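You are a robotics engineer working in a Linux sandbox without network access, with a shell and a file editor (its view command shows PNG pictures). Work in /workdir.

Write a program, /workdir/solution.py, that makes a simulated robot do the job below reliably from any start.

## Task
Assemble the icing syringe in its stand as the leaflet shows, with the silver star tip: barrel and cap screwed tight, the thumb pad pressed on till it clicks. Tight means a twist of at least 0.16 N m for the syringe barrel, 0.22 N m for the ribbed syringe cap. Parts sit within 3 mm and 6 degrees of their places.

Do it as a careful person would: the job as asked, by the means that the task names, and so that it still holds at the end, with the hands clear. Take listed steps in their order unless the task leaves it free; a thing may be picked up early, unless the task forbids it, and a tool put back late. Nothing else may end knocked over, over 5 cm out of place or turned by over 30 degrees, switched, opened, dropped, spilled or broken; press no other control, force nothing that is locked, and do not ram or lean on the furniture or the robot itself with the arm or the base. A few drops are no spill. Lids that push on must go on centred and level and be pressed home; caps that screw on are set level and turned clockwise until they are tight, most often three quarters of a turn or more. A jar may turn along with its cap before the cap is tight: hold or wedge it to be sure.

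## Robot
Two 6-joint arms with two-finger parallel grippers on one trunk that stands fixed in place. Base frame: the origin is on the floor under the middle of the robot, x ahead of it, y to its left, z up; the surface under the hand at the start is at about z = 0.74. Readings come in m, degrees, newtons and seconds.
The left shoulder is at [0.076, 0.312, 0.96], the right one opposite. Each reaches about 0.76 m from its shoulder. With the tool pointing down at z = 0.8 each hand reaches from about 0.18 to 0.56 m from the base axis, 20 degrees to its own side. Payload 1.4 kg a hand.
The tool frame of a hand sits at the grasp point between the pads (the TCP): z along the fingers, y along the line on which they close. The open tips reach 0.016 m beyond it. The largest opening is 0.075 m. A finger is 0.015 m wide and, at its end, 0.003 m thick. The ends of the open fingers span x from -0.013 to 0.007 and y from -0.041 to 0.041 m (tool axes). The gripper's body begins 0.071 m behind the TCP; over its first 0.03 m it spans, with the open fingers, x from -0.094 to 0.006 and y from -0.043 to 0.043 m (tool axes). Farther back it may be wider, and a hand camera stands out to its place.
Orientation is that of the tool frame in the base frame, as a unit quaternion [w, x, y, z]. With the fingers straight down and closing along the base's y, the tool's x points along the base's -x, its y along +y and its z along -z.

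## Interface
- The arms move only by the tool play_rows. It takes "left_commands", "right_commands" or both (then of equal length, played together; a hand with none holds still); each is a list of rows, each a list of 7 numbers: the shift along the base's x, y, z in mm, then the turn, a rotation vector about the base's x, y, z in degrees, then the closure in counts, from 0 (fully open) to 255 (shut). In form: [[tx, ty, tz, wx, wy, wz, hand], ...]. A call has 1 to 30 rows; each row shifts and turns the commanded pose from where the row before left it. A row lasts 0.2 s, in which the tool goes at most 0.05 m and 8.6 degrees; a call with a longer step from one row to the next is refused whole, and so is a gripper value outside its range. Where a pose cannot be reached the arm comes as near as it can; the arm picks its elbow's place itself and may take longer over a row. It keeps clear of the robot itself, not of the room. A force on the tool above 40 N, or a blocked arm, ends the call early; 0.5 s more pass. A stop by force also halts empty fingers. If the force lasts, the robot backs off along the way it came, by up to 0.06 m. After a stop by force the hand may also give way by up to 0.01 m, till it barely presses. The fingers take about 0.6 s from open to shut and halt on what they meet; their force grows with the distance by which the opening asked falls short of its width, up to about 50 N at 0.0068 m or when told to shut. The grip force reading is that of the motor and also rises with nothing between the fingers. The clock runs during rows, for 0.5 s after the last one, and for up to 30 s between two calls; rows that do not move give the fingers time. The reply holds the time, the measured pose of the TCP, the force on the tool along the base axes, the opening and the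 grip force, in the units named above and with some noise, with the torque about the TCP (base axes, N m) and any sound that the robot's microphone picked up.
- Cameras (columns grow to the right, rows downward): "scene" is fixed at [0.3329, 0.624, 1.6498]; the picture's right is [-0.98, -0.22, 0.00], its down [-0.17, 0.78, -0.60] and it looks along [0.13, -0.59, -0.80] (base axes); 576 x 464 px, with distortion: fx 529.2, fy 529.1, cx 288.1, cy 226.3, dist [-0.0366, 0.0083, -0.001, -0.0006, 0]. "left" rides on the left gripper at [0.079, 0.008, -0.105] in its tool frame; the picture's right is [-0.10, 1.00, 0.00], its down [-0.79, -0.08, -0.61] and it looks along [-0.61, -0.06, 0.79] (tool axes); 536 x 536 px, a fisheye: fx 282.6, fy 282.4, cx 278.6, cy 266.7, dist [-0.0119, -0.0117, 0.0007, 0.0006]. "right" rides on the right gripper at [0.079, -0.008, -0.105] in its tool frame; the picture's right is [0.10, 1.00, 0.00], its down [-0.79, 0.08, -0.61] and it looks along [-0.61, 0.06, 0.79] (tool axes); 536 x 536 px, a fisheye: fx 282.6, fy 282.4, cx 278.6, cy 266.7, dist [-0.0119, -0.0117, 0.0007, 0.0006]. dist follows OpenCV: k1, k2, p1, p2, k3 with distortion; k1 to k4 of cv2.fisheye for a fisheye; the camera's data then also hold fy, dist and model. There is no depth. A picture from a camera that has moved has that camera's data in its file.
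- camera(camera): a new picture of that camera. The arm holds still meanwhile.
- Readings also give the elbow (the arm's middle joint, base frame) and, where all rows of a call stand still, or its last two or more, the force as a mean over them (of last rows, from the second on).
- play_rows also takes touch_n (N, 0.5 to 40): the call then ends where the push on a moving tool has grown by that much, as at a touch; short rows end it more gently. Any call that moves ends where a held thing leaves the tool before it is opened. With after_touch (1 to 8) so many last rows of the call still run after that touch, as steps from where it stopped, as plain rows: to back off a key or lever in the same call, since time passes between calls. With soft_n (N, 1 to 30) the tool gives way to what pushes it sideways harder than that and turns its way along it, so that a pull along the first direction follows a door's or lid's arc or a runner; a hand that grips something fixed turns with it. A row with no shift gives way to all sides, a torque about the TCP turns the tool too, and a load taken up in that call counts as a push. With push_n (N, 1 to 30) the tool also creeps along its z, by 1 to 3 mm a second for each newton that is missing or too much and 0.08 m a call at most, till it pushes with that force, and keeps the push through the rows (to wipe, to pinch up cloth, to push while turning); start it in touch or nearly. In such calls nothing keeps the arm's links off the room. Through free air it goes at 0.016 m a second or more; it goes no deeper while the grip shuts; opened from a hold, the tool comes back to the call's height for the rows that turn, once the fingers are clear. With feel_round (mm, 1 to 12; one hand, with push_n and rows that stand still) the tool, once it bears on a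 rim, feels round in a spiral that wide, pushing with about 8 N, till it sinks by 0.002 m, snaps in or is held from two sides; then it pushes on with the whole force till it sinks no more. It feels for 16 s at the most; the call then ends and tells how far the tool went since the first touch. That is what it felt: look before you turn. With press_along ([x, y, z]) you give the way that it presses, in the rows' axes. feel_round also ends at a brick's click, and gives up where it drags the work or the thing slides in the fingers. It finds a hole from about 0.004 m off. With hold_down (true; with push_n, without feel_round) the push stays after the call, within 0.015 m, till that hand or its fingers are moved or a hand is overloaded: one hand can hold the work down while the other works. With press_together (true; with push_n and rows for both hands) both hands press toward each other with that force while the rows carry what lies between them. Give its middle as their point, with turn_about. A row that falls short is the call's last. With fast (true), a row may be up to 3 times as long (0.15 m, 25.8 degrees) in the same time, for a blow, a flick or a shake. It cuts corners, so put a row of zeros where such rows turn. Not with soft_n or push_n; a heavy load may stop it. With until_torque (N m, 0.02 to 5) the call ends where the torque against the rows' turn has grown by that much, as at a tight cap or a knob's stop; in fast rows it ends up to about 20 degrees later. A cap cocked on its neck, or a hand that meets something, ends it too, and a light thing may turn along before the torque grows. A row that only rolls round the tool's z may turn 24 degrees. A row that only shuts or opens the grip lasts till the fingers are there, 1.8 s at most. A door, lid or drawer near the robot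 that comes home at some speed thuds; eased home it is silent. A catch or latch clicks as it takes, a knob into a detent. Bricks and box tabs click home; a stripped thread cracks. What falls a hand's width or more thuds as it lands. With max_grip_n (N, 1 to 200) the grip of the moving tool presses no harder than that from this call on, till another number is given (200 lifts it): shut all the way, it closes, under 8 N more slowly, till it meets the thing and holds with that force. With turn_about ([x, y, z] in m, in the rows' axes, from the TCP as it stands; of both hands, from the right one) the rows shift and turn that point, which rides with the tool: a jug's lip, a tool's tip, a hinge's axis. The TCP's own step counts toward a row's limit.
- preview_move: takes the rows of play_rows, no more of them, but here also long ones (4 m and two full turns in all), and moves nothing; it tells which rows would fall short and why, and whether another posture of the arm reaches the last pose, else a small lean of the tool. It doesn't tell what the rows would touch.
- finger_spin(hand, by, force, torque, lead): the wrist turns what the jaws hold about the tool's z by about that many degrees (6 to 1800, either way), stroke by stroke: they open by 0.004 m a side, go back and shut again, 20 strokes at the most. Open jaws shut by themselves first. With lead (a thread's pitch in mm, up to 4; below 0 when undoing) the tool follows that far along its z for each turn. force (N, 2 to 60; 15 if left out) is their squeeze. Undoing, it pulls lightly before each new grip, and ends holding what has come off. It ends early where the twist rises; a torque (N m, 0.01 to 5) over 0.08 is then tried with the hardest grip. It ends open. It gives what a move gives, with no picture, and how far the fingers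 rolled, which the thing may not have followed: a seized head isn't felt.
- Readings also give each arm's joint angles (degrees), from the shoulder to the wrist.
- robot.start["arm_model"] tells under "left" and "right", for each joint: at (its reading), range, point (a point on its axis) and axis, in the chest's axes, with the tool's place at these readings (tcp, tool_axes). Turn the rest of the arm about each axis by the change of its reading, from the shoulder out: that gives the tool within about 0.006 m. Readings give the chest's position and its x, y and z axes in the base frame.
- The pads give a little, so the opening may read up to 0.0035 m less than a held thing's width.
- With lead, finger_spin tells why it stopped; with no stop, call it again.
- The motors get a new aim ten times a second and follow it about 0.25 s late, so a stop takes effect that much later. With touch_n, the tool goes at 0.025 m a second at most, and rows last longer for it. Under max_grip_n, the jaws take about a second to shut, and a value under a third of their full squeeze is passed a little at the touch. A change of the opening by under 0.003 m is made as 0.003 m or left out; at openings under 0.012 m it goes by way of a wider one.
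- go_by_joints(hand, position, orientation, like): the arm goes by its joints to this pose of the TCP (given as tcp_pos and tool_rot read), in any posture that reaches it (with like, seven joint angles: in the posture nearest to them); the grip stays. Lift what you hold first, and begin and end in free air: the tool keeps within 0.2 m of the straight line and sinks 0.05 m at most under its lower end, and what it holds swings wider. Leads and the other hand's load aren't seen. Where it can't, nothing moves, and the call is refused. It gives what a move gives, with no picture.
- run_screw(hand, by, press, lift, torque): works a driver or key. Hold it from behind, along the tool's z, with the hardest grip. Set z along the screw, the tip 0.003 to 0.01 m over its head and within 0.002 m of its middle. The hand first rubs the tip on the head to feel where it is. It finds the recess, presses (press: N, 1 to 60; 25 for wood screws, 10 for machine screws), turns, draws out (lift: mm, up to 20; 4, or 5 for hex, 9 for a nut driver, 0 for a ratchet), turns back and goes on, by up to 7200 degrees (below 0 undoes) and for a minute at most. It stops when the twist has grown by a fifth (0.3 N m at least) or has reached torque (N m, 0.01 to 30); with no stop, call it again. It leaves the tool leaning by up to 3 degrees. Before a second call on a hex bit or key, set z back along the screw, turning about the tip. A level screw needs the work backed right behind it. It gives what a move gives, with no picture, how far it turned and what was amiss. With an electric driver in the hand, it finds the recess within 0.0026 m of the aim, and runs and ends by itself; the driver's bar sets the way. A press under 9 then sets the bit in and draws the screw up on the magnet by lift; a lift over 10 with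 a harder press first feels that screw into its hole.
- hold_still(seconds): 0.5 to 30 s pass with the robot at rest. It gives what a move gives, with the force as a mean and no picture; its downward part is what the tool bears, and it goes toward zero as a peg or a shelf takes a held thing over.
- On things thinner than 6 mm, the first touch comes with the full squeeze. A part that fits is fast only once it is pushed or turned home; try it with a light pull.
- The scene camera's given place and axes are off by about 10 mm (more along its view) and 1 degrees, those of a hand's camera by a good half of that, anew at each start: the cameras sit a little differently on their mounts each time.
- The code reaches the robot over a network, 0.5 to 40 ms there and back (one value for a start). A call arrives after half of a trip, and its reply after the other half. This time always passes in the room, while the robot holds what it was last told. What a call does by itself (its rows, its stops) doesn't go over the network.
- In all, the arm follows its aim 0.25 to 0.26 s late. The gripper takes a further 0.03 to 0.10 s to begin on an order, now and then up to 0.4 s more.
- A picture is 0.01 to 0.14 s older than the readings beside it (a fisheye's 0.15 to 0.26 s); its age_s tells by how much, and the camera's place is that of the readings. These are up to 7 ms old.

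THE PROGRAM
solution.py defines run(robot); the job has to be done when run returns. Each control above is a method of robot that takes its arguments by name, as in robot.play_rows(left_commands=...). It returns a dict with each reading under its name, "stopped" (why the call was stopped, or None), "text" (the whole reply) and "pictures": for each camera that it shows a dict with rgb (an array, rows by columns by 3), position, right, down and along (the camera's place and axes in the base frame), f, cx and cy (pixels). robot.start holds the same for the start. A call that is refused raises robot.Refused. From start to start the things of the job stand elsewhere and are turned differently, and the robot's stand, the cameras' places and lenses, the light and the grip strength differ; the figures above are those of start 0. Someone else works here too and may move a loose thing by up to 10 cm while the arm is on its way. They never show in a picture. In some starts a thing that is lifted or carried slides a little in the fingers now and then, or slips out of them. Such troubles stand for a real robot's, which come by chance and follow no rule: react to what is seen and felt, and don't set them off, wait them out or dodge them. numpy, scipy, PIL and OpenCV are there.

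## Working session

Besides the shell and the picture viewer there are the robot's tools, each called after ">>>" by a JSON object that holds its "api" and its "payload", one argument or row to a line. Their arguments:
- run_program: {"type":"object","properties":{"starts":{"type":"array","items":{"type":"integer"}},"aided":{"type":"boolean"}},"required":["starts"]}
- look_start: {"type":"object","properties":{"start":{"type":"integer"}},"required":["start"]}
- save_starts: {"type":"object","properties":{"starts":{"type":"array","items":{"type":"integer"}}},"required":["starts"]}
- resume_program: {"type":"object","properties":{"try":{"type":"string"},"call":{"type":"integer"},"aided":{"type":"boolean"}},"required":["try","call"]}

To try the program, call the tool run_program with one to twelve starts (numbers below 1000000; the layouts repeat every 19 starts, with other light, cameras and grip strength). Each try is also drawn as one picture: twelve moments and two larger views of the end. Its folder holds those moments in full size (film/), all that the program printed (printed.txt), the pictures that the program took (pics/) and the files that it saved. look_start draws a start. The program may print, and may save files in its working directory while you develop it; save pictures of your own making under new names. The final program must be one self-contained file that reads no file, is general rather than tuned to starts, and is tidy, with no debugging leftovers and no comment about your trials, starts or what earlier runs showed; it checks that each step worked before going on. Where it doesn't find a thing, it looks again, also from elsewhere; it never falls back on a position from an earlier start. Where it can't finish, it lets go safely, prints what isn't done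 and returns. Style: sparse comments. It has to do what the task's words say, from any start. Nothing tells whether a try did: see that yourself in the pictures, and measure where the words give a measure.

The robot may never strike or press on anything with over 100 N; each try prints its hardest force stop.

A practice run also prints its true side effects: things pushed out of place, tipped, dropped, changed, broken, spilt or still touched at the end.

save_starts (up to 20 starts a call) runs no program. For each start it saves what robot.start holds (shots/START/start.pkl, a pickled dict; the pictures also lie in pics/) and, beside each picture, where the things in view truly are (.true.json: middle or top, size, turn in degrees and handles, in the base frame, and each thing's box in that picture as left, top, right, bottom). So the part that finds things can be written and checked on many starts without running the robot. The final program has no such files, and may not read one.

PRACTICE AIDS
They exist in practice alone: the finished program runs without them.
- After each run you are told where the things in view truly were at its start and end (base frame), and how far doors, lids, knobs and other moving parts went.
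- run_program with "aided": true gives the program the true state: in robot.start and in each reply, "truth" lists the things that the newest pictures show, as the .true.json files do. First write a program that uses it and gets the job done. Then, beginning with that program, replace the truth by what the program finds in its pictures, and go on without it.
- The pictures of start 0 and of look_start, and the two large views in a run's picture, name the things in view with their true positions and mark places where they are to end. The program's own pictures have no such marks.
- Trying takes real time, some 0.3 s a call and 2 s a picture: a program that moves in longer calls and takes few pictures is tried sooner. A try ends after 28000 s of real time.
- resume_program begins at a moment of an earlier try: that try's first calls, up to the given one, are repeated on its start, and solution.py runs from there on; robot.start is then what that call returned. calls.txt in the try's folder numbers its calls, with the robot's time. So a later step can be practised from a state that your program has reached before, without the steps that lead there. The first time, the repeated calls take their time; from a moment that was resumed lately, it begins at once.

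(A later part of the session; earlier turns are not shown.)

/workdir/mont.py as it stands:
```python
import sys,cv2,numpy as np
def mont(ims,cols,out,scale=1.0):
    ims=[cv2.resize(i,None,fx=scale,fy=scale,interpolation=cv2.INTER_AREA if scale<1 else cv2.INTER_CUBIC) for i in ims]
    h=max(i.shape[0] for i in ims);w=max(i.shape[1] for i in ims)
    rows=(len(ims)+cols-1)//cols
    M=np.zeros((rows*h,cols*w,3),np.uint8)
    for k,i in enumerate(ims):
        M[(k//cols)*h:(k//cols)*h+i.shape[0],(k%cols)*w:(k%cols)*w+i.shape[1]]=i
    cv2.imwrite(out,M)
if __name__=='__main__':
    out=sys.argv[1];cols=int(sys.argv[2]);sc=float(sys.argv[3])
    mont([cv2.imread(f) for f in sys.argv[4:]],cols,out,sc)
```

View /workdir/v/b.png

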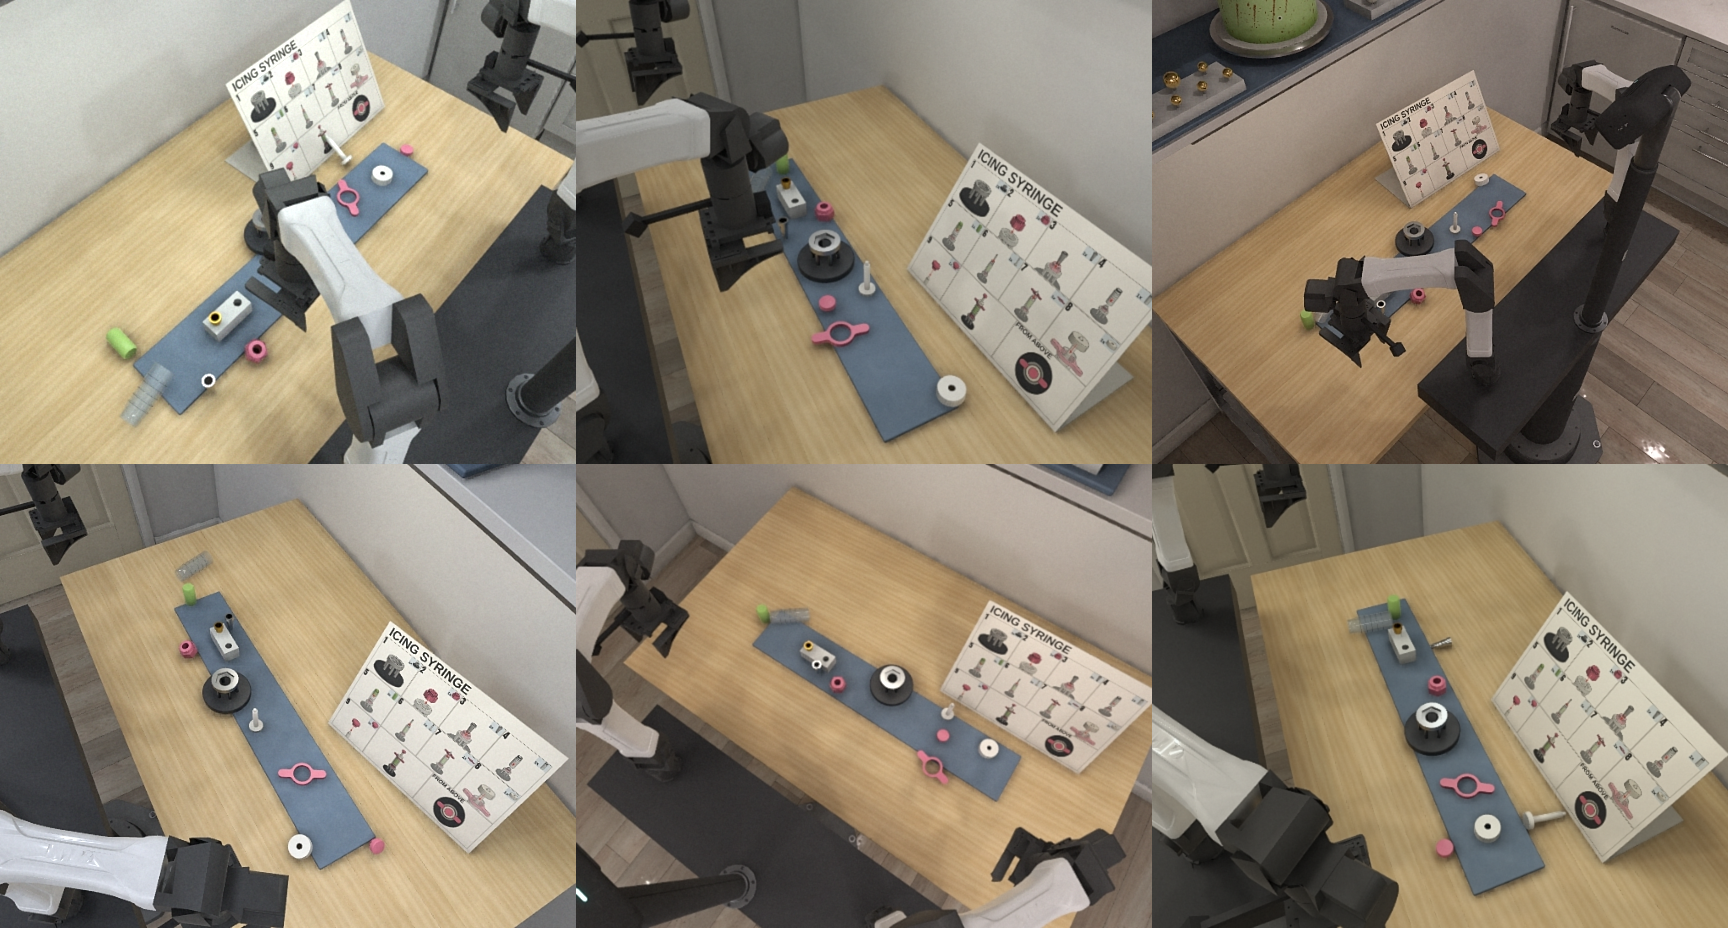

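View /workdir/v/c.png

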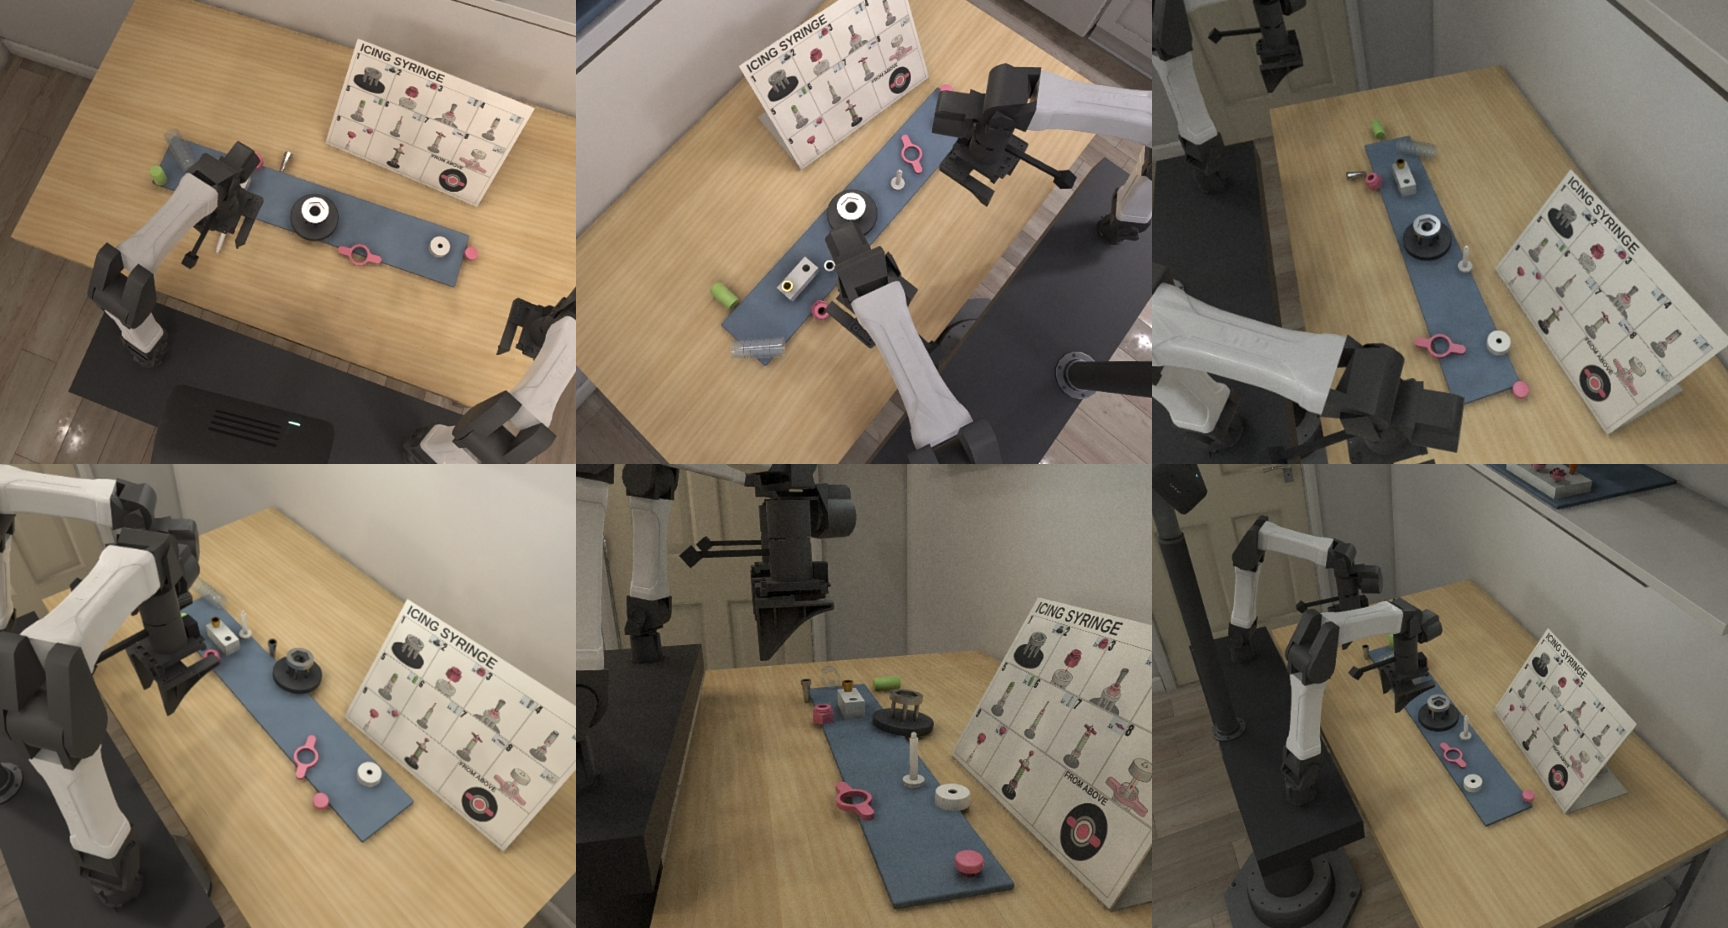

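>>> {"api": "look_start", "payload": {
  "start": 7
}}

```text
t: 0.0
left_tcp_pos: [0.2923, 0.159, 0.9739]
left_tool_rot: [-0.003, 0.003, 1.0, -0.007]
left_force: [-0.4, 0.7, -0.4]
left_wrist_torque: [-0.02, 0.02, 0.02]
left_finger_gap: 0.075
left_grasp_force: 0.0
left_joint angles: [26.6, 8.3, 0.0, 97.2, 74.6, 89.1, 26.2]
left_elbow: [0.1119, 0.274, 1.2206]
right_tcp_pos: [0.2715, -0.4535, 0.9713]
right_tool_rot: [-0.005, 0.006, 1.0, 0.002]
right_force: [0.9, 0.3, -0.6]
right_wrist_torque: [-0.02, 0.0, -0.01]
right_finger_gap: 0.075
right_grasp_force: 0.1
right_joint angles: [-31.0, 6.3, 0.0, 100.0, 74.3, 90.1, -30.3]
right_elbow: [0.1021, -0.3252, 1.2223]
chest position: [-0.0, 0.0, 0.9601]
chest axes: [[1.0, -0.0004, 0.0], [0.0004, 1.0, 0.0], [0.0, 0.0, 1.0]]
pictures: runs/002_start7/pics/000_scene.png, runs/002_start7/pics/000_right.png, runs/002_start7/pics/000_left.png
```

View /workdir/runs/002_start7/pics/000_scene.png

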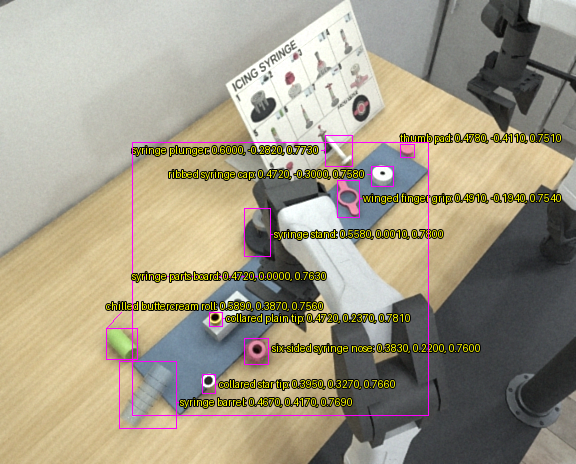

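View /workdir/runs/002_start7/pics/000_left.png

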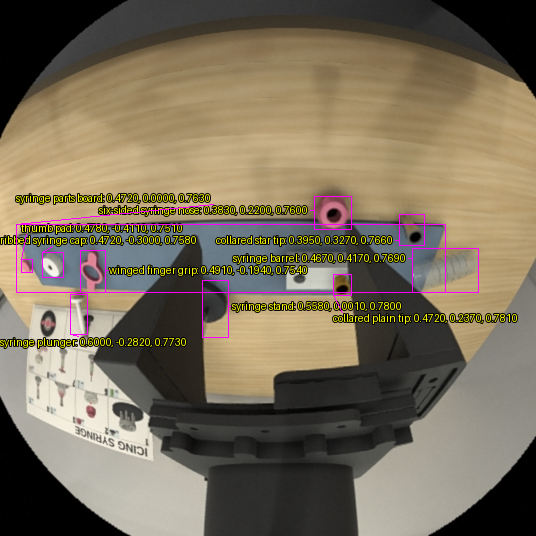

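```bash
cd /workdir; which gcc cc g++ clang; python -c "
import numpy,scipy,cv2,PIL;print(numpy.__version__,scipy.__version__,cv2.__version__,PIL.__version__)
import pkgutil;print([m.name for m in pkgutil.iter_modules() if 'site-packages' in str(getattr(m.module_finder,'path',''))])"; lscpu | head -20
cat > kin.py <<'E'
import numpy as np
from scipy.spatial.transform import Rotation as Rot
def rv(v): return Rot.from_rotvec(v).as_matrix()
def rlog(R): return Rot.from_matrix(R).as_rotvec()
def quat2R(q): return Rot.from_quat([q[1],q[2],q[3],q[0]]).as_matrix()
def R2quat(R):
    q=Rot.from_matrix(R).as_quat(); return [float(q[3]),float(q[0]),float(q[1]),float(q[2])]
def unit(v): v=np.asarray(v,float); return v/np.linalg.norm(v)
def axang(a,t):
    K=np.array([[0,-a[2],a[1]],[a[2],0,-a[0]],[-a[1],a[0],0]])
    return np.eye(3)+np.sin(t)*K+(1-np.cos(t))*K@K
J=[0,1,3,4,5,6]
class Kin:
    def __init__(s,start,side):
        m=start['arm_model'][side]
        C=np.array(start['chest axes']).T; c=np.array(start['chest position'])
        s.at=np.radians(m['at'])[J]; s.rng=np.radians(m['range'])[J]
        s.pt=np.array(m['point'])[J]@C.T+c
        s.ax=np.array([unit(C@a) for a in np.array(m['axis'])[J]])
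        s.p0=C@np.array(m['tcp'])+c
        s.R0=Rot.from_matrix(C@np.array(m['tool_axes']).T).as_matrix()
    def fk(s,q,jac=False):
        R=np.eye(3);t=np.zeros(3);A=[];P=[]
        for i in range(6):
            A.append(R@s.ax[i]);P.append(R@s.pt[i]+t)
            Ri=axang(s.ax[i],q[i]-s.at[i])
            t=t+R@(s.pt[i]-Ri@s.pt[i]);R=R@Ri
        p=R@s.p0+t;Rt=R@s.R0
        if jac:
            A=np.array(A);P=np.array(P)
            return p,Rt,np.vstack([np.cross(A,p-P).T,A.T]),P
        return p,Rt
    def ik(s,p,R,q0,margin=np.radians(2),it=60):
        q=q0.copy()
        for k in range(it):
            pc,Rc,Jm,_=s.fk(q,True)
            e=np.r_[p-pc,0.2*rlog(R@Rc.T)]
            if np.linalg.norm(e)<2e-4: return q,True
            Jm[3:]*=0.2
            d=Jm.T@np.linalg.solve(Jm@Jm.T+1e-4*np.eye(6),e)
            d*=min(1,0.4/np.abs(d).max())
            q=np.clip(q+d,s.rng[:,0]+margin,s.rng[:,1]-margin)
        return q,False
E
python - <<'E'
import pickle,numpy as np
from kin import *
s=pickle.load(open('shots/0/start.pkl','rb'))
k=Kin(s,'left')
np.set_printoptions(precision=4,suppress=True)
print(k.fk(k.at))
p,R,Jm,P=k.fk(np.radians([0,0,90,90,90,0]),True);print(p,R,P,Jm[3:].T)
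D=np.diag([-1,1,-1.])
for tilt in (0,10,20,30,45,60,90):
  out=[]
  for z in (0.75,0.8,0.85,0.9,0.95,1.0,1.03,1.06,1.1):
    ok=[]
    for r in np.arange(0.1,0.8,0.01):
        R=rv([0,-np.radians(tilt),0])@D
        q,o=k.ik(np.array([0.06+r,0.3,z]),R,np.radians([0,30,90,60,90,0]))
        if o: ok.append(r)
    out.append((z,round(min(ok),2),round(max(ok),2)) if ok else (z,None))
  print(tilt,[tuple(float(x) if x else x for x in o) for o in out])
E
```

```text
2.3.5 1.16.1 4.12.0 12.3.0
['OpenGL', 'PIL', 'absl', 'etils', 'fsspec', 'glfw', 'importlib_resources', 'mujoco', 'numpy', 'scipy', 'typing_extensions', 'zipp']
(array([0.248 , 0.4795, 0.9709]), array([[-0.9999, -0.0117, -0.0029],
       [-0.0117,  0.9999, -0.0015],
       [ 0.003 , -0.0015, -1.    ]]))
[0.2811 0.2997 1.0436] [[-1.      0.0003  0.0001]
 [ 0.0003  1.      0.0001]
 [-0.0001  0.0001 -1.    ]] [[0.06   0.2998 0.919 ]
 [0.08   0.2998 0.9599]
 [0.08   0.2998 1.2239]
 [0.3251 0.2997 1.2839]
 [0.3645 0.2997 1.2099]
 [0.325  0.2997 1.1746]] [[ 0.      0.     -1.    ]
 [ 0.0003  1.      0.    ]
 [ 0.0003  1.      0.    ]
 [ 0.0003  1.     -0.    ]
 [ 1.     -0.0003  0.    ]
 [-0.0001 -0.0001  1.    ]]
0 [(0.75, 0.1, 0.49), (0.8, 0.1, 0.48), (0.85, 0.1, 0.47), (0.9, 0.1, 0.45), (0.95, 0.1, 0.41), (1.0, 0.11, 0.34), (1.03, None), (1.06, None), (1.1, None)]
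10 [(0.75, 0.11, 0.53), (0.8, 0.1, 0.52), (0.85, 0.1, 0.51), (0.9, 0.1, 0.5), (0.95, 0.1, 0.47), (1.0, 0.1, 0.42), (1.03, 0.13, 0.38), (1.06, 0.21, 0.3), (1.1, None)]
20 [(0.75, 0.15, 0.57), (0.8, 0.11, 0.57), (0.85, 0.1, 0.56), (0.9, 0.1, 0.54), (0.95, 0.1, 0.52), (1.0, 0.1, 0.49), (1.03, 0.1, 0.46), (1.06, 0.13, 0.43), (1.1, 0.22, 0.34)]
30 [(0.75, 0.2, 0.61), (0.8, 0.17, 0.61), (0.85, 0.1, 0.6), (0.9, 0.1, 0.58), (0.95, 0.1, 0.56), (1.0, 0.1, 0.54), (1.03, 0.1, 0.52), (1.06, 0.1, 0.49), (1.1, 0.14, 0.45)]
45 [(0.75, 0.26, 0.67), (0.8, 0.25, 0.67), (0.85, 0.19, 0.66), (0.9, 0.12, 0.65), (0.95, 0.1, 0.63), (1.0, 0.1, 0.61), (1.03, 0.1, 0.59), (1.06, 0.1, 0.57), (1.1, 0.1, 0.54)]
60 [(0.75, 0.34, 0.72), (0.8, 0.3, 0.72), (0.85, 0.29, 0.72), (0.9, 0.19, 0.71), (0.95, 0.16, 0.7), (1.0, 0.12, 0.68), (1.03, 0.1, 0.66), (1.06, 0.1, 0.65), (1.1, 0.1, 0.62)]
90 [(0.75, 0.6, 0.74), (0.8, 0.57, 0.76), (0.85, 0.54, 0.77), (0.9, 0.48, 0.77), (0.95, 0.35, 0.77), (1.0, 0.31, 0.76), (1.03, 0.24, 0.76), (1.06, 0.22, 0.75), (1.1, 0.19, 0.74)]which: no gcc in (/usr/local/sbin:/usr/local/bin:/usr/sbin:/usr/bin:/sbin:/bin)
which: no cc in (/usr/local/sbin:/usr/local/bin:/usr/sbin:/usr/bin:/sbin:/bin)
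which: no g++ in (/usr/local/sbin:/usr/local/bin:/usr/sbin:/usr/bin:/sbin:/bin)
which: no clang in (/usr/local/sbin:/usr/local/bin:/usr/sbin:/usr/bin:/sbin:/bin)
bash: lscpu: command not found
```

```bash
cd /workdir; cat > solution.py <<'E'
import sys,os,pickle
print(os.getcwd(), os.listdir('.'))
sys.path.insert(0,'/workdir')
import numpy as np
try:
    from kin import *
    print('import ok')
except Exception as e:
    print('import failed',e)
def run(robot):
    print([a for a in dir(robot) if not a.startswith('_')])
    print(robot.start.get('truth'))
    r=robot.play_rows(right_commands=[[10,10,0,0,0,0,0]]*5)
    print(r['text']); print(r.keys(), r['pictures'].keys())
    for i in range(3):
        r=robot.play_rows(right_commands=[[0,0,0,0,0,0,0]]*2)
        print(r['t'],r['right_tcp_pos'],r['right_tool_rot'],r['right_force'])
    for i in range(6):
        r=robot.play_rows(right_commands=[[1,0,0,0,0,0,0]]*1)
        print(r['t'],r['right_tcp_pos'],r['right_tool_rot'],r['right_force'])
    for i in range(6):
        r=robot.play_rows(right_commands=[[0,0,-1,0,0,0,0]]*1)
        print(r['t'],r['right_tcp_pos'],r['right_tool_rot'],r['right_force'])
    for i in range(8):
        r=robot.play_rows(right_commands=[[0,0,1,0,0,0,0]]*1)
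        print(r['t'],r['right_tcp_pos'],r['right_tool_rot'],r['right_force'])
    for i in range(8):
        r=robot.play_rows(right_commands=[[0,1,0,0,0,0,0]]*1)
        print(r['t'],r['right_tcp_pos'],r['right_tool_rot'],r['right_force'])
    for i in range(8):
        r=robot.play_rows(right_commands=[[0,-1,0,0,0,0,0]]*1)
        print(r['t'],r['right_tcp_pos'],r['right_tool_rot'],r['right_force'])
    r=robot.camera(camera='right'); print(r['text']); print(r.keys())
    r=robot.preview_move(right_commands=[[300,0,0,0,0,0,0]]); print(r)
    r=robot.hold_still(seconds=1); print(r['text'])
    for g in (50,100,150,200,255):
        r=robot.play_rows(right_commands=[[0,0,0,0,0,0,g]]); print(g,r['t'],r['right_finger_gap'],r['right_grasp_force'])
        robot.camera(camera='right')
E
```

```text
(no output)
```

>>> {"api": "run_program", "payload": {
  "starts": [0],
  "aided": true
}}

```text
start 0: the program ran to its end; ended at 36 s after 53 calls; force stops 0; side effects: none; picture: runs/003_start0/film.png
truly, at the start (base frame, m): syringe stand middle [0.522, 0.05, 0.782], turned -90.0 degrees; six-sided syringe nose middle [0.465, 0.177, 0.765], turned 93.0 degrees; collared star tip middle [0.477, 0.259, 0.776], turned -77.0 degrees; chilled buttercream roll middle [0.458, 0.329, 0.781], turned 102.0 degrees; syringe plunger middle [0.573, -0.052, 0.792], turned 80.0 degrees; winged finger grip middle [0.579, -0.148, 0.754], turned -88.0 degrees; syringe barrel middle [0.555, 0.341, 0.772], turned 132.0 degrees; ribbed syringe cap middle [0.494, -0.171, 0.758], turned -167.0 degrees; thumb pad middle [0.632, -0.308, 0.75], turned 34.0 degrees; collared plain tip middle [0.522, 0.287, 0.781], turned -90.0 degrees
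truly, at the end (base frame, m): syringe stand middle [0.522, 0.05, 0.782], turned -90.0 degrees; six-sided syringe nose middle [0.465, 0.177, 0.765], turned 93.0 degrees; collared star tip middle [0.477, 0.259, 0.776], turned -77.0 degrees; chilled buttercream roll middle [0.458, 0.329, 0.781], turned 102.0 degrees; syringe plunger middle [0.573, -0.052, 0.792], turned 80.0 degrees; winged finger grip middle [0.579, -0.148, 0.754], turned -88.0 degrees; syringe barrel middle [0.555, 0.341, 0.772], turned 132.0 degrees; ribbed syringe cap middle [0.494, -0.171, 0.758], turned -167.0 degrees; thumb pad middle [0.632, -0.308, 0.75], turned 34.0 degrees; collared plain tip middle [0.522, 0.287, 0.781], turned -90.0 degrees
he shoulder); short by 0.271 m and 0.0 degrees; no clear posture reaches the last pose from here)', 'truth': [{'name': 'syringe stand', 'centre': [0.522, 0.05, 0.782], 'size': [0.12, 0.12, 0.064], 'yaw': -90.0, 'tilt': 0, 'foot_top_z': [0.75, 0.814]}, {'name': 'six-sided syringe nose', 'centre': [0.465, 0.177, 0.765], 'size': [0.04, 0.046, 0.03], 'yaw': 93.0, 'tilt': 0, 'foot_top_z': [0.75, 0.78]}, {'name': 'collared star tip', 'centre': [0.477, 0.259, 0.776], 'size': [0.024, 0.024, 0.053], 'yaw': -77.0, 'tilt': 0, 'foot_top_z': [0.75, 0.803]}, {'name': 'chilled buttercream roll', 'centre': [0.458, 0.329, 0.781], 'size': [0.032, 0.032, 0.062], 'yaw': 102.0, 'tilt': 0, 'foot_top_z': [0.75, 0.812]}, {'name': 'syringe plunger', 'centre': [0.573, -0.052, 0.792], 'size': [0.033, 0.033, 0.084], 'yaw': 80.0, 'tilt': 0, 'foot_top_z': [0.75, 0.834]}, {'name': 'winged finger grip', 'centre': [0.579, -0.148, 0.754], 'size': [0.106, 0.051, 0.009], 'yaw': -88.0, 'tilt': 0, 'foot_top_z': [0.75, 0.759]}, {'name': 'syringe barrel', 'centre': [0.555, 0.341, 0.772], 'size':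 [0.044, 0.044, 0.112], 'yaw': 132.0, 'tilt': 90, 'foot_top_z': [0.75, 0.794]}, {'name': 'ribbed syringe cap', 'centre': [0.494, -0.171, 0.758], 'size': [0.049, 0.049, 0.017], 'yaw': -167.0, 'tilt': 0, 'foot_top_z': [0.75, 0.767]}, {'name': 'thumb pad', 'centre': [0.632, -0.308, 0.75], 'size': [0.032, 0.032, 0.02], 'yaw': 34.0, 'tilt': 180, 'foot_top_z': [0.74, 0.76]}, {'name': 'collared plain tip', 'centre': [0.522, 0.287, 0.781], 'size': [0.024, 0.024, 0.053], 'yaw': -90.0, 'tilt': 0, 'foot_top_z': [0.754, 0.807]}], 'pictures': {}}
t: 31.6
left_tcp_pos: [0.248, 0.4794, 0.9711]
left_tool_rot: [-0.002, -0.006, 1.0, -0.001]
left_force: [1.2, 0.1, 0.7]
left_mean force: [0.16, -0.28, -0.11]
left_wrist_torque: [0.01, 0.0, -0.02]
left_finger_gap: 0.0749
left_grasp_force: 0.0
left_joint angles: [-37.8, 4.9, 0.0, 101.5, 73.7, 90.0, -37.2]
left_elbow: [0.0939, 0.3261, 1.2231]
right_tcp_pos: [0.3324, -0.3888, 1.0199]
right_tool_rot: [0.001, 0.007, 1.0, -0.003]
right_force: [-3.5, 2.1, -2.6]
right_mean force: [-3.47, 1.74, -2.48]
right_wrist_torque: [0.0, -0.08, -0.02]
right_finger_gap: 0.0749
right_grasp_force: 0.0
right_joint angles: [-15.6, 13.1, 0.0, 80.9, 85.9, 90.3, -14.9]
right_elbow: [0.1369, -0.3209, 1.2168]
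chest position: [-0.0001, -0.0002, 0.9599]
chest axes: [[1.0, 0.0, 0.0], [0.0, 1.0, 0.0], [0.0, 0.0, 1.0]]
50 32.5 0.06 0.1
100 33.5 0.0461 0.0
150 34.4 0.031 0.0
200 35.3 0.0161 0.1
255 36.3 0.0 39.1
```

```bash
cd /workdir; ls -R runs/003_start0 | head -60; cut -c1-700 runs/003_start0/printed.txt | head -120; head -20 runs/003_start0/calls.txt
```

```text
runs/003_start0:
calls.txt
film
film.png
pics
printed.txt
solution.py

runs/003_start0/film:
00_0s.png
01_5s.png
02_5s.png
03_11s.png
04_16s.png
05_16s.png
06_21s.png
07_21s.png
08_26s.png
09_32s.png
10_32s.png
11_36s.png

runs/003_start0/pics:
000_left.json
000_left.png
000_right.json
000_right.png
000_scene.json
000_scene.png
046_right.json
046_right.png
051_right.json
051_right.png
053_right.json
053_right.png
055_right.json
055_right.png
057_right.json
057_right.png
059_right.json
059_right.png
/workdir/runs/003_start0 ['.link', 'solution.py', 'printed.txt', 'pics']
import ok
['Refused', 'start']
[{'name': 'syringe stand', 'centre': [0.522, 0.05, 0.782], 'size': [0.12, 0.12, 0.064], 'yaw': -90.0, 'tilt': 0, 'foot_top_z': [0.75, 0.814]}, {'name': 'six-sided syringe nose', 'centre': [0.465, 0.177, 0.765], 'size': [0.04, 0.046, 0.03], 'yaw': 93.0, 'tilt': 0, 'foot_top_z': [0.75, 0.78]}, {'name': 'collared star tip', 'centre': [0.477, 0.259, 0.776], 'size': [0.024, 0.024, 0.053], 'yaw': -77.0, 'tilt': 0, 'foot_top_z': [0.75, 0.803]}, {'name': 'chilled buttercream roll', 'centre': [0.458, 0.329, 0.781], 'size': [0.032, 0.032, 0.062], 'yaw': 102.0, 'tilt': 0, 'foot_top_z': [0.75, 0.812]}, {'name': 'syringe plunger', 'centre': [0.573, -0.052, 0.792], 'size': [0.033, 0.033, 0.084], 'yaw': 80
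t: 1.6
left_tcp_pos: [0.248, 0.4794, 0.9711]
left_tool_rot: [-0.002, -0.006, 1.0, -0.001]
left_force: [0.9, 0.3, 0.0]
left_wrist_torque: [-0.02, -0.03, -0.02]
left_finger_gap: 0.0749
left_grasp_force: 0.1
left_joint angles: [-37.8, 4.9, 0.0, 101.6, 73.7, 90.0, -37.2]
left_elbow: [0.0939, 0.3261, 1.2231]
right_tcp_pos: [0.324, -0.3942, 1.0161]
right_tool_rot: [-0.001, -0.002, 1.0, -0.003]
right_force: [-3.2, 0.0, -2.9]
right_wrist_torque: [-0.02, -0.02, 0.06]
right_finger_gap: 0.0749
right_grasp_force: 0.1
right_joint angles: [-16.8, 11.5, 0.0, 83.7, 84.8, 90.3, -16.9]
right_elbow: [0.1301, -0.321, 1.219]
right joints allow a turn about the tool's z of: [140.0, -100.0]
chest position: [-0.0001, -0.0002, 0.9599]
chest axes: [[1.0, 0.0, 0.0], [0.0, 1.0, 0.0], [0.0, 0.0, 1.0]]
dict_keys(['stopped', 'text', 't', 'left_tcp_pos', 'left_tool_rot', 'left_force', 'left_wrist_torque', 'left_finger_gap', 'left_grasp_force', 'left_joint angles', 'left_elbow', 'right_tcp_pos', 'right_tool_rot', 'right_force', 'right_wrist_torque', 'right_finger_gap', 'right_grasp_force', 'right_joint angles', 'right_elbow', "right joints allow a turn about the tool's z of", 'chest position', 'chest axes', 'truth', 'pictures']) dict_keys([])
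2.5 [0.3242, -0.3937, 1.0168] [0.0, 0.003, 1.0, -0.003] [-4.3, 0.7, -3.4]
3.4 [0.3243, -0.3936, 1.0168] [0.0, 0.003, 1.0, -0.003] [-4.4, 0.3, -2.5]
4.3 [0.3244, -0.3936, 1.0169] [0.0, 0.003, 1.0, -0.003] [-3.2, 1.1, -2.2]
5.0 [0.3246, -0.3936, 1.0166] [0.0, 0.004, 1.0, -0.003] [-3.5, 0.5, -2.6]
5.7 [0.3255, -0.3935, 1.0162] [-0.001, 0.004, 1.0, -0.003] [-4.5, 0.5, -2.4]
6.5 [0.3267, -0.394, 1.0169] [0.0, 0.004, 1.0, -0.003] [-4.4, 0.3, -2.3]
7.2 [0.3275, -0.3941, 1.0165] [-0.001, 0.004, 1.0, -0.003] [-4.3, 0.3, -2.6]
7.9 [0.3288, -0.3943, 1.0167] [-0.001, 0.004, 1.0, -0.003] [-3.7, 0.7, -2.4]
8.6 [0.3297, -0.3939, 1.0173] [0.0, 0.004, 1.0, -0.003] [-3.6, 1.0, -2.5]
9.3 [0.3302, -0.394, 1.0168] [-0.001, 0.004, 1.0, -0.003] [-4.1, -0.2, -1.8]
10.0 [0.3302, -0.3939, 1.0168] [-0.001, 0.004, 1.0, -0.003] [-3.4, 0.5, -1.7]
10.8 [0.3304, -0.3939, 1.0167] [-0.001, 0.004, 1.0, -0.003] [-0.7, 0.1, -1.0]
11.5 [0.3305, -0.3939, 1.0167] [0.0, 0.004, 1.0, -0.003] [-2.0, -0.5, -0.2]
12.2 [0.3306, -0.3938, 1.0166] [0.0, 0.004, 1.0, -0.003] [-2.4, -0.4, 0.0]
12.9 [0.3306, -0.3936, 1.0166] [0.0, 0.004, 1.0, -0.003] [-0.3, -0.4, 0.3]
13.6 [0.3306, -0.3936, 1.0165] [0.0, 0.004, 1.0, -0.003] [-0.4, -0.4, 0.7]
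14.3 [0.3306, -0.3936, 1.0165] [-0.001, 0.004, 1.0, -0.003] [-1.4, -0.2, 0.3]
15.1 [0.3306, -0.3935, 1.0166] [-0.001, 0.004, 1.0, -0.003] [-2.9, 1.2, -0.8]
15.8 [0.3306, -0.3935, 1.0166] [-0.001, 0.004, 1.0, -0.003] [-2.7, 1.1, -0.9]
16.5 [0.3305, -0.3934, 1.0167] [-0.001, 0.004, 1.0, -0.003] [-3.2, 0.1, -1.8]
17.2 [0.3306, -0.3931, 1.0167] [-0.001, 0.004, 1.0, -0.003] [-3.6, 0.9, -2.7]
17.9 [0.3307, -0.3931, 1.0172] [-0.001, 0.004, 1.0, -0.003] [-3.5, 0.1, -2.2]
18.6 [0.3304, -0.3933, 1.0175] [-0.002, 0.004, 1.0, -0.002] [-4.7, 0.2, -3.5]
19.3 [0.3306, -0.3933, 1.0193] [0.0, 0.004, 1.0, -0.003] [-3.1, 1.1, -1.5]
20.1 [0.331, -0.3924, 1.0191] [0.0, 0.004, 1.0, -0.003] [-2.4, -0.4, -1.8]
20.8 [0.3313, -0.3917, 1.019] [0.0, 0.004, 1.0, -0.003] [-3.4, 0.5, -2.2]
21.5 [0.3314, -0.3911, 1.0193] [0.0, 0.004, 1.0, -0.003] [-3.0, 0.4, -1.2]
22.2 [0.3318, -0.3903, 1.0194] [0.0, 0.004, 1.0, -0.003] [-2.8, -0.8, -0.8]
22.9 [0.3323, -0.3886, 1.0193] [0.0, 0.004, 1.0, -0.003] [-2.8, -0.7, -1.7]
23.6 [0.3323, -0.3883, 1.0193] [0.0, 0.004, 1.0, -0.003] [-3.3, -0.2, -1.6]
24.4 [0.3326, -0.387, 1.0192] [0.0, 0.004, 1.0, -0.003] [-1.1, -0.8, 0.0]
25.1 [0.3326, -0.387, 1.0192] [0.0, 0.004, 1.0, -0.003] [-1.7, 1.0, -1.6]
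25.8 [0.3326, -0.387, 1.0193] [0.0, 0.004, 1.0, -0.003] [-3.5, 0.4, -2.4]
26.5 [0.3326, -0.3873, 1.0193] [0.0, 0.004, 1.0, -0.003] [-2.1, 1.1, -1.6]
27.2 [0.3326, -0.3875, 1.0193] [0.0, 0.004, 1.0, -0.003] [-2.9, 0.8, -2.2]
27.9 [0.3326, -0.3878, 1.0194] [0.0, 0.005, 1.0, -0.003] [-2.6, 1.0, -2.3]
28.6 [0.3325, -0.3883, 1.0194] [0.0, 0.006, 1.0, -0.003] [-3.0, 1.3, -1.9]
29.4 [0.3323, -0.3886, 1.0197] [0.0, 0.006, 1.0, -0.003] [-3.6, 1.2, -2.2]
30.1 [0.3323, -0.3887, 1.0198] [0.0, 0.006, 1.0, -0.003] [-3.7, 1.8, -2.3]
taken
dict_keys(['stopped', 'text', 'taken', 'truth', 'pictures'])
{'stopped': None, 'text': 'right hand would fall short: row 1 (row 1: joint 4 at its end (1 is at the shoulder); short by 0.271 m and 0.0 degrees; no clear posture reaches the last pose from here)', 'right hand would fall short': 'row 1 (row 1: joint 4 at its end (1 is at the shoulder); short by 0.271 m and 0.0 degrees; no clear posture reaches the last pose from here)', 'truth': [{'name': 'syringe stand', 'centre': [0.522, 0.05, 0.782], 'size': [0.12, 0.12, 0.064], 'yaw': -90.0, 'tilt': 0, 'foot_top_z': [0.75, 0.814]}, {'name': 'six-sided syringe nose', 'centre': [0.465, 0.177, 0.765], 'size': [0.04, 0.046, 0.03], 'yaw': 93.0, 'tilt': 0, 'foot_top_z': [0.75, 0.78]}, {'name': 'collared star 
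t: 31.6
left_tcp_pos: [0.248, 0.4794, 0.9711]
left_tool_rot: [-0.002, -0.006, 1.0, -0.001]
left_force: [1.2, 0.1, 0.7]
left_mean force: [0.16, -0.28, -0.11]
left_wrist_torque: [0.01, 0.0, -0.02]
left_finger_gap: 0.0749
left_grasp_force: 0.0
left_joint angles: [-37.8, 4.9, 0.0, 101.5, 73.7, 90.0, -37.2]
left_elbow: [0.0939, 0.3261, 1.2231]
right_tcp_pos: [0.3324, -0.3888, 1.0199]
right_tool_rot: [0.001, 0.007, 1.0, -0.003]
right_force: [-3.5, 2.1, -2.6]
right_mean force: [-3.47, 1.74, -2.48]
right_wrist_torque: [0.0, -0.08, -0.02]
right_finger_gap: 0.0749
right_grasp_force: 0.0
right_joint angles: [-15.6, 13.1, 0.0, 80.9, 85.9, 90.3, -14.9]
right_elbow: [0.1369, -0.3209, 1.2168]
chest position: [-0.0001, -0.0002, 0.9599]
chest axes: [[1.0, 0.0, 0.0], [0.0, 1.0, 0.0], [0.0, 0.0, 1.0]]
50 32.5 0.06 0.1
100 33.5 0.0461 0.0
150 34.4 0.031 0.0
200 35.3 0.0161 0.1
255 36.3 0.0 39.1
1 1.6 s play_rows
2 2.5 s play_rows
3 3.4 s play_rows
4 4.3 s play_rows
5 5.0 s play_rows
6 5.7 s play_rows
7 6.5 s play_rows
8 7.2 s play_rows
9 7.9 s play_rows
10 8.6 s play_rows
11 9.3 s play_rows
12 10.0 s play_rows
13 10.8 s play_rows
14 11.5 s play_rows
15 12.2 s play_rows
16 12.9 s play_rows
17 13.6 s play_rows
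18 14.3 s play_rows
19 15.1 s play_rows
20 15.8 s play_rows
```

```bash
cd /workdir; cat > ex.py <<'E'
import numpy as np,pickle,cv2
from kin import *
DOWN=np.diag([-1.,1,-1])
def toolR(az,tilt,roll=0):
    "az: heading of lean (deg), tilt outward, roll about tool z"
    return rv([0,0,np.radians(az)])@rv([0,-np.radians(tilt),0])@DOWN@rv([0,0,np.radians(roll)])
LOG=open('log.txt','a') if True else None
def log(*a):
    print(*a,file=LOG,flush=True)
class Ex:
    def __init__(s,robot):
        s.r=robot; s.last=robot.start
        s.cmd={h:[np.array(robot.start[h+'_tcp_pos']),quat2R(robot.start[h+'_tool_rot'])] for h in('left','right')}
        s.g={'left':0,'right':0}; s.shots=[]
        try: s.kin={h:Kin(robot.start,h) for h in('left','right')}
        except KeyError:
            st=pickle.load(open('/workdir/shots/0/start.pkl','rb')); s.kin={h:Kin(st,h) for h in('left','right')}
    def pose(s,h): return np.array(s.last[h+'_tcp_pos']),quat2R(s.last[h+'_tool_rot'])
    def q(s,h): return np.radians(s.last[h+'_joint angles'])[J]
    def move(s,h,p,R=None,step=0.03,**kw):
        p0,R0=s.cmd[h]; p=np.array(p,float); R=R0 if R is None else R
        d=p-p0; w=np.degrees(rlog(R@R0.T))
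        n=int(max(1,np.ceil(np.linalg.norm(d)/step),np.ceil(np.linalg.norm(w)/7)))
        rows=[[*map(float,d/n*1000),*map(float,w/n),s.g[h]]]*n
        for i in range(0,n,30):
            s.last=s.r.play_rows(**{h+'_commands':rows[i:i+30]},**kw)
            if s.last['stopped']:
                log('stopped',s.last['stopped']); s.cmd[h]=list(s.pose(h)); return s.last
        s.cmd[h]=[p,R]
        pm,Rm=s.pose(h)
        if np.linalg.norm(pm-p)>0.015: log('short',h,p,pm,s.last['text'][-300:])
        return s.last
    def grip(s,h,g,**kw):
        s.g[h]=g; s.last=s.r.play_rows(**{h+'_commands':[[0,0,0,0,0,0,g]]},**kw); return s.last
    def shot(s,cam,tag=''):
        r=s.r.camera(camera=cam); pic=r['pictures'][cam]
        s.shots.append(dict(cam=cam,tag=tag,pic=pic,read={k:v for k,v in s.last.items() if k not in('pictures','text')},truth=r.get('truth')))
        pickle.dump(s.shots,open('shots.pkl','wb'))
        return pic
    def true(s,name):
        for t in s.r.start['truth']:
            if name in t['name']: return np.array(t['centre']),t
E
cat > solution.py <<'E'
import sys
sys.path.insert(0,'/workdir')
from ex import *
def run(robot):
    e=Ex(robot)
    h='right'
    # leaflet
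    for y,z in ((-0.27,0.87),(-0.15,0.87),(-0.03,0.87),(-0.03,0.97),(-0.15,0.97),(-0.27,0.97)):
        x=0.66+(z-0.87)*0.6
        e.move(h,[x-0.02,y,z+0.05],toolR(0,45)); e.shot(h,'leaf')
    e.move(h,[0.5,-0.2,0.95],toolR(0,30))
    for n in ('thumb','cap','winged','plunger','stand'):
        c,t=e.true(n)
        az=np.degrees(np.arctan2(c[1]+0.3,c[0]-0.06))
        top=t['foot_top_z'][1]
        tl=25 if n!='thumb' else 28
        e.move(h,[c[0],c[1],0.9],toolR(az,tl))
        e.move(h,[c[0],c[1],top+0.03],toolR(az,tl)); e.shot(h,n)
        e.move(h,[c[0],c[1],0.9],toolR(az,tl))
    e.move(h,[0.3,-0.35,0.95],toolR(0,0))
    h='left'
    for n in ('nose','star','plain','roll','barrel'):
        c,t=e.true(n)
        az=np.degrees(np.arctan2(c[1]-0.3,c[0]-0.06))
        top=t['foot_top_z'][1]
        e.move(h,[c[0],c[1],0.9],toolR(az,15))
        e.move(h,[c[0],c[1],max(top+0.03,0.835)],toolR(az,15)); e.shot(h,n)
        e.move(h,[c[0],c[1],0.9],toolR(az,15))
E
```

```text
(no output)
```

>>> {"api": "run_program", "payload": {
  "starts": [0],
  "aided": true
}}

```text
start 0: the program ran to its end; ended at 54 s after 54 calls; force stops 1, the hardest at 47 N; side effects: none; picture: runs/004_start0/film.png
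truly, at the start (base frame, m): syringe stand middle [0.522, 0.05, 0.782], turned -90.0 degrees; six-sided syringe nose middle [0.465, 0.177, 0.765], turned 93.0 degrees; collared star tip middle [0.477, 0.259, 0.776], turned -77.0 degrees; chilled buttercream roll middle [0.458, 0.329, 0.781], turned 102.0 degrees; syringe plunger middle [0.573, -0.052, 0.792], turned 80.0 degrees; winged finger grip middle [0.579, -0.148, 0.754], turned -88.0 degrees; syringe barrel middle [0.555, 0.341, 0.772], turned 132.0 degrees; ribbed syringe cap middle [0.494, -0.171, 0.758], turned -167.0 degrees; thumb pad middle [0.632, -0.308, 0.75], turned 34.0 degrees; collared plain tip middle [0.522, 0.287, 0.781], turned -90.0 degrees
truly, at the end (base frame, m): syringe stand middle [0.522, 0.05, 0.782], turned -90.0 degrees; six-sided syringe nose middle [0.465, 0.177, 0.765], turned 93.0 degrees; collared star tip middle [0.477, 0.259, 0.776], turned -77.0 degrees; chilled buttercream roll middle [0.458, 0.329, 0.781], turned 102.0 degrees; syringe plunger middle [0.573, -0.052, 0.792], turned 80.0 degrees; winged finger grip middle [0.579, -0.148, 0.754], turned -88.0 degrees; syringe barrel middle [0.553, 0.339, 0.772], turned -142.0 degrees; ribbed syringe cap middle [0.494, -0.171, 0.758], turned -167.0 degrees; thumb pad middle [0.632, -0.308, 0.75], turned 34.0 degrees; collared plain tip middle [0.522, 0.287, 0.781], turned -90.0 degrees; syringe parts board middle [0.522, 0.05, 0.763], turned -90.0 degrees
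```

```bash
cd /workdir; cat runs/004_start0/log.txt | cut -c1-300; ls runs/004_start0/pics/*.png; python mont.py v/a.png 3 1 $(ls runs/004_start0/pics/*right.png | sed -n 2,7p)
```

```text
short right [ 0.7  -0.03  1.02] [ 0.6437 -0.0324  0.9437] 06]
right hand out of reach, approached as far as the arm can: row 1 (row 1: the arm is stretched; short by 0.028 m and 0.0 degrees)
right joints allow a turn about the tool's z of: [90.0, 0.0]
chest position: [-0.0001, -0.0002, 0.9599]
chest axes: [[1.0, 0.0, 0.0], [0.0, 1.0, 0.0], [0.0, 0.0, 1.0]]
short right [ 0.7  -0.15  1.02] [ 0.6331 -0.1589  0.8997] .0749
right_grasp_force: 0.1
right_joint angles: [16.4, 48.1, 0.0, 62.0, 29.2, 102.6, 12.8]
right_elbow: [0.268, -0.239, 1.1361]
right joints allow a turn about the tool's z of: [100.0, -130.0]
chest position: [-0.0001, -0.0002, 0.9599]
chest axes: [[1.0, 0.0, 0.0], [0.0, 1.0, 0.0], [0.0, 0.0, 1.0]]
short right [ 0.7  -0.27  1.02] [ 0.6365 -0.2788  0.9035]  0.0749
right_grasp_force: 0.1
right_joint angles: [2.8, 42.4, 0.0, 71.7, 23.2, 93.1, 3.0]
right_elbow: [0.258, -0.2898, 1.1549]
right joints allow a turn about the tool's z of: [110.0, -120.0]
chest position: [-0.0001, -0.0002, 0.9599]
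chest axes: [[1.0, 0.0, 0.0], [0.0, 1.0, 0.0], [0.0, 0.0, 1.0]]
short right [ 0.5  -0.2   0.95] [ 0.4354 -0.2074  0.8428] .0749
right_grasp_force: 0.1
right_joint angles: [15.3, 18.1, 0.0, 118.0, 16.7, 96.6, 12.6]
right_elbow: [0.158, -0.273, 1.2111]
right joints allow a turn about the tool's z of: [100.0, -140.0]
chest position: [-0.0001, -0.0002, 0.9599]
chest axes: [[1.0, 0.0, 0.0], [0.0, 1.0, 0.0], [0.0, 0.0, 1.0]]
short right [ 0.632 -0.308  0.9  ] [ 0.5746 -0.3154  0.8091]  0.0749
right_grasp_force: 0.1
right_joint angles: [-1.6, 44.4, 0.0, 85.1, 20.2, 90.5, 0.3]
right_elbow: [0.265, -0.306, 1.1489]
right joints allow a turn about the tool's z of: [120.0, -120.0]
chest position: [-0.0001, -0.0002, 0.9599]
chest axes: [[1.0, 0.0, 0.0], [0.0, 1.0, 0.0], [0.0, 0.0, 1.0]]
short right [ 0.632 -0.308  0.79 ] [ 0.5738 -0.3142  0.7591] ght_grasp_force: 0.1
right_joint angles: [-2.5, 51.1, 0.0, 84.9, 15.7, 86.9, -0.8]
right_elbow: [0.285, -0.31, 1.126]
right joints allow a turn about the tool's z of: [120.0, -120.0]
chest position: [-0.0008, 0.0002, 0.9601]
chest axes: [[1.0, 0.0, 0.001], [0.0, 1.0, -0.0002], [-0.001, 0.0002, 1.0]]
short right [ 0.632 -0.308  0.9  ] [ 0.5666 -0.3151  0.782 ] _gap: 0.0749
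right_grasp_force: 0.0
right_joint angles: [-2.0, 47.7, 0.0, 84.9, 20.2, 88.7, -0.9]
right_elbow: [0.275, -0.3079, 1.138]
right joints allow a turn about the tool's z of: [120.0, -120.0]
chest position: [-0.0002, 0.0, 0.96]
chest axes: [[1.0, 0.0, 0.0], [0.0, 1.0, 0.0], [0.0, 0.0, 1.0]]
short right [ 0.494 -0.171  0.9  ] [ 0.4292 -0.1783  0.7926] ap: 0.0749
right_grasp_force: 0.1
right_joint angles: [18.0, 27.7, 0.0, 116.1, 13.2, 89.7, 0.7]
right_elbow: [0.1959, -0.2559, 1.1941]
right joints allow a turn about the tool's z of: [120.0, -120.0]
chest position: [-0.0002, 0.0, 0.96]
chest axes: [[1.0, 0.0, 0.0], [0.0, 1.0, 0.0], [0.0, 0.0, 1.0]]
stopped stopped in row 4 (right hand): the force on the tool passed its limit at 47 N (the readings are from after the stop); the commanded pose is now the measured one
short right [ 0.579 -0.148  0.9  ] [ 0.5821 -0.1442  0.8794] ight_joint angles: [16.5, 53.8, 0.0, 49.8, 51.9, 89.6, 0.2]
right_elbow: [0.2841, -0.2338, 1.116]
right joints allow a turn about the tool's z of: [120.0, -120.0]
chest position: [-0.0002, 0.0, 0.96]
chest axes: [[1.0, 0.0, 0.0], [0.0, 1.0, 0.0], [0.0, 0.0, 1.0]]
stops so far: 1, the hardest at 47 N
short right [0.522 0.05  0.9  ] [ 0.5603 -0.0266  0.9082] an: row 2 (row 2: the arm can't take that pose from this posture; short by 0.029 m and 3.0 degrees)
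right joints allow a turn about the tool's z of: [20.0, -20.0]
chest position: [-0.0002, 0.0, 0.96]
chest axes: [[1.0, 0.0, 0.0], [0.0, 1.0, 0.0], [0.0, 0.0, 1.0]]
stops so far: 1, the hardest at 47 N
short right [0.522 0.05  0.844] [ 0.5468 -0.0339  0.8221] ght_joint angles: [28.5, 63.4, 0.0, 44.0, 51.1, 89.4, 0.2]
right_elbow: [0.2852, -0.1781, 1.0782]
right joints allow a turn about the tool's z of: [120.0, -120.0]
chest position: [-0.0002, 0.0, 0.96]
chest axes: [[1.0, 0.0, 0.0], [0.0, 1.0, 0.0], [0.0, 0.0, 1.0]]
stops so far: 1, the hardest at 47 N
short right [0.522 0.05  0.9  ] [ 0.5665 -0.0235  0.905 ] ght_joint angles: [28.5, 66.2, 0.0, 21.2, 64.7, 89.4, 0.2]
right_elbow: [0.2901, -0.1751, 1.0668]
right joints allow a turn about the tool's z of: [120.0, -120.0]
chest position: [-0.0002, 0.0, 0.96]
chest axes: [[1.0, 0.0, 0.0], [0.0, 1.0, 0.0], [0.0, 0.0, 1.0]]
stops so far: 1, the hardest at 47 N
short right [ 0.3  -0.35  0.95] [ 0.3393 -0.4251  0.9396] ht_joint angles: [-21.3, 16.9, 0.0, 94.3, 68.4, 91.7, -12.8]
right_elbow: [0.15, -0.3348, 1.2129]
right joints allow a turn about the tool's z of: [140.0, -100.0]
chest position: [-0.0002, 0.0, 0.96]
chest axes: [[1.0, 0.0, 0.0], [0.0, 1.0, 0.0], [0.0, 0.0, 1.0]]
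stops so far: 1, the hardest at 47 N
short left [0.522 0.287 0.9  ] [0.5207 0.2847 0.8823] ght_joint angles: [-21.5, 16.8, 0.0, 94.2, 68.9, 91.8, -13.3]
right_elbow: [0.15, -0.3348, 1.2129]
left joints allow a turn about the tool's z of: [120.0, -120.0]
chest position: [-0.0002, 0.0, 0.96]
chest axes: [[1.0, 0.0, 0.0], [0.0, 1.0, 0.0], [0.0, 0.0, 1.0]]
stops so far: 1, the hardest at 47 N
runs/004_start0/pics/000_left.png
runs/004_start0/pics/000_right.png
runs/004_start0/pics/000_scene.png
runs/004_start0/pics/002_right.png
runs/004_start0/pics/004_right.png
runs/004_start0/pics/007_right.png
runs/004_start0/pics/009_right.png
runs/004_start0/pics/011_right.png
runs/004_start0/pics/013_right.png
runs/004_start0/pics/018_right.png
runs/004_start0/pics/023_right.png
runs/004_start0/pics/028_right.png
runs/004_start0/pics/032_right.png
runs/004_start0/pics/037_right.png
runs/004_start0/pics/043_left.png
runs/004_start0/pics/048_left.png
runs/004_start0/pics/053_left.png
runs/004_start0/pics/057_left.png
runs/004_start0/pics/062_left.png
```

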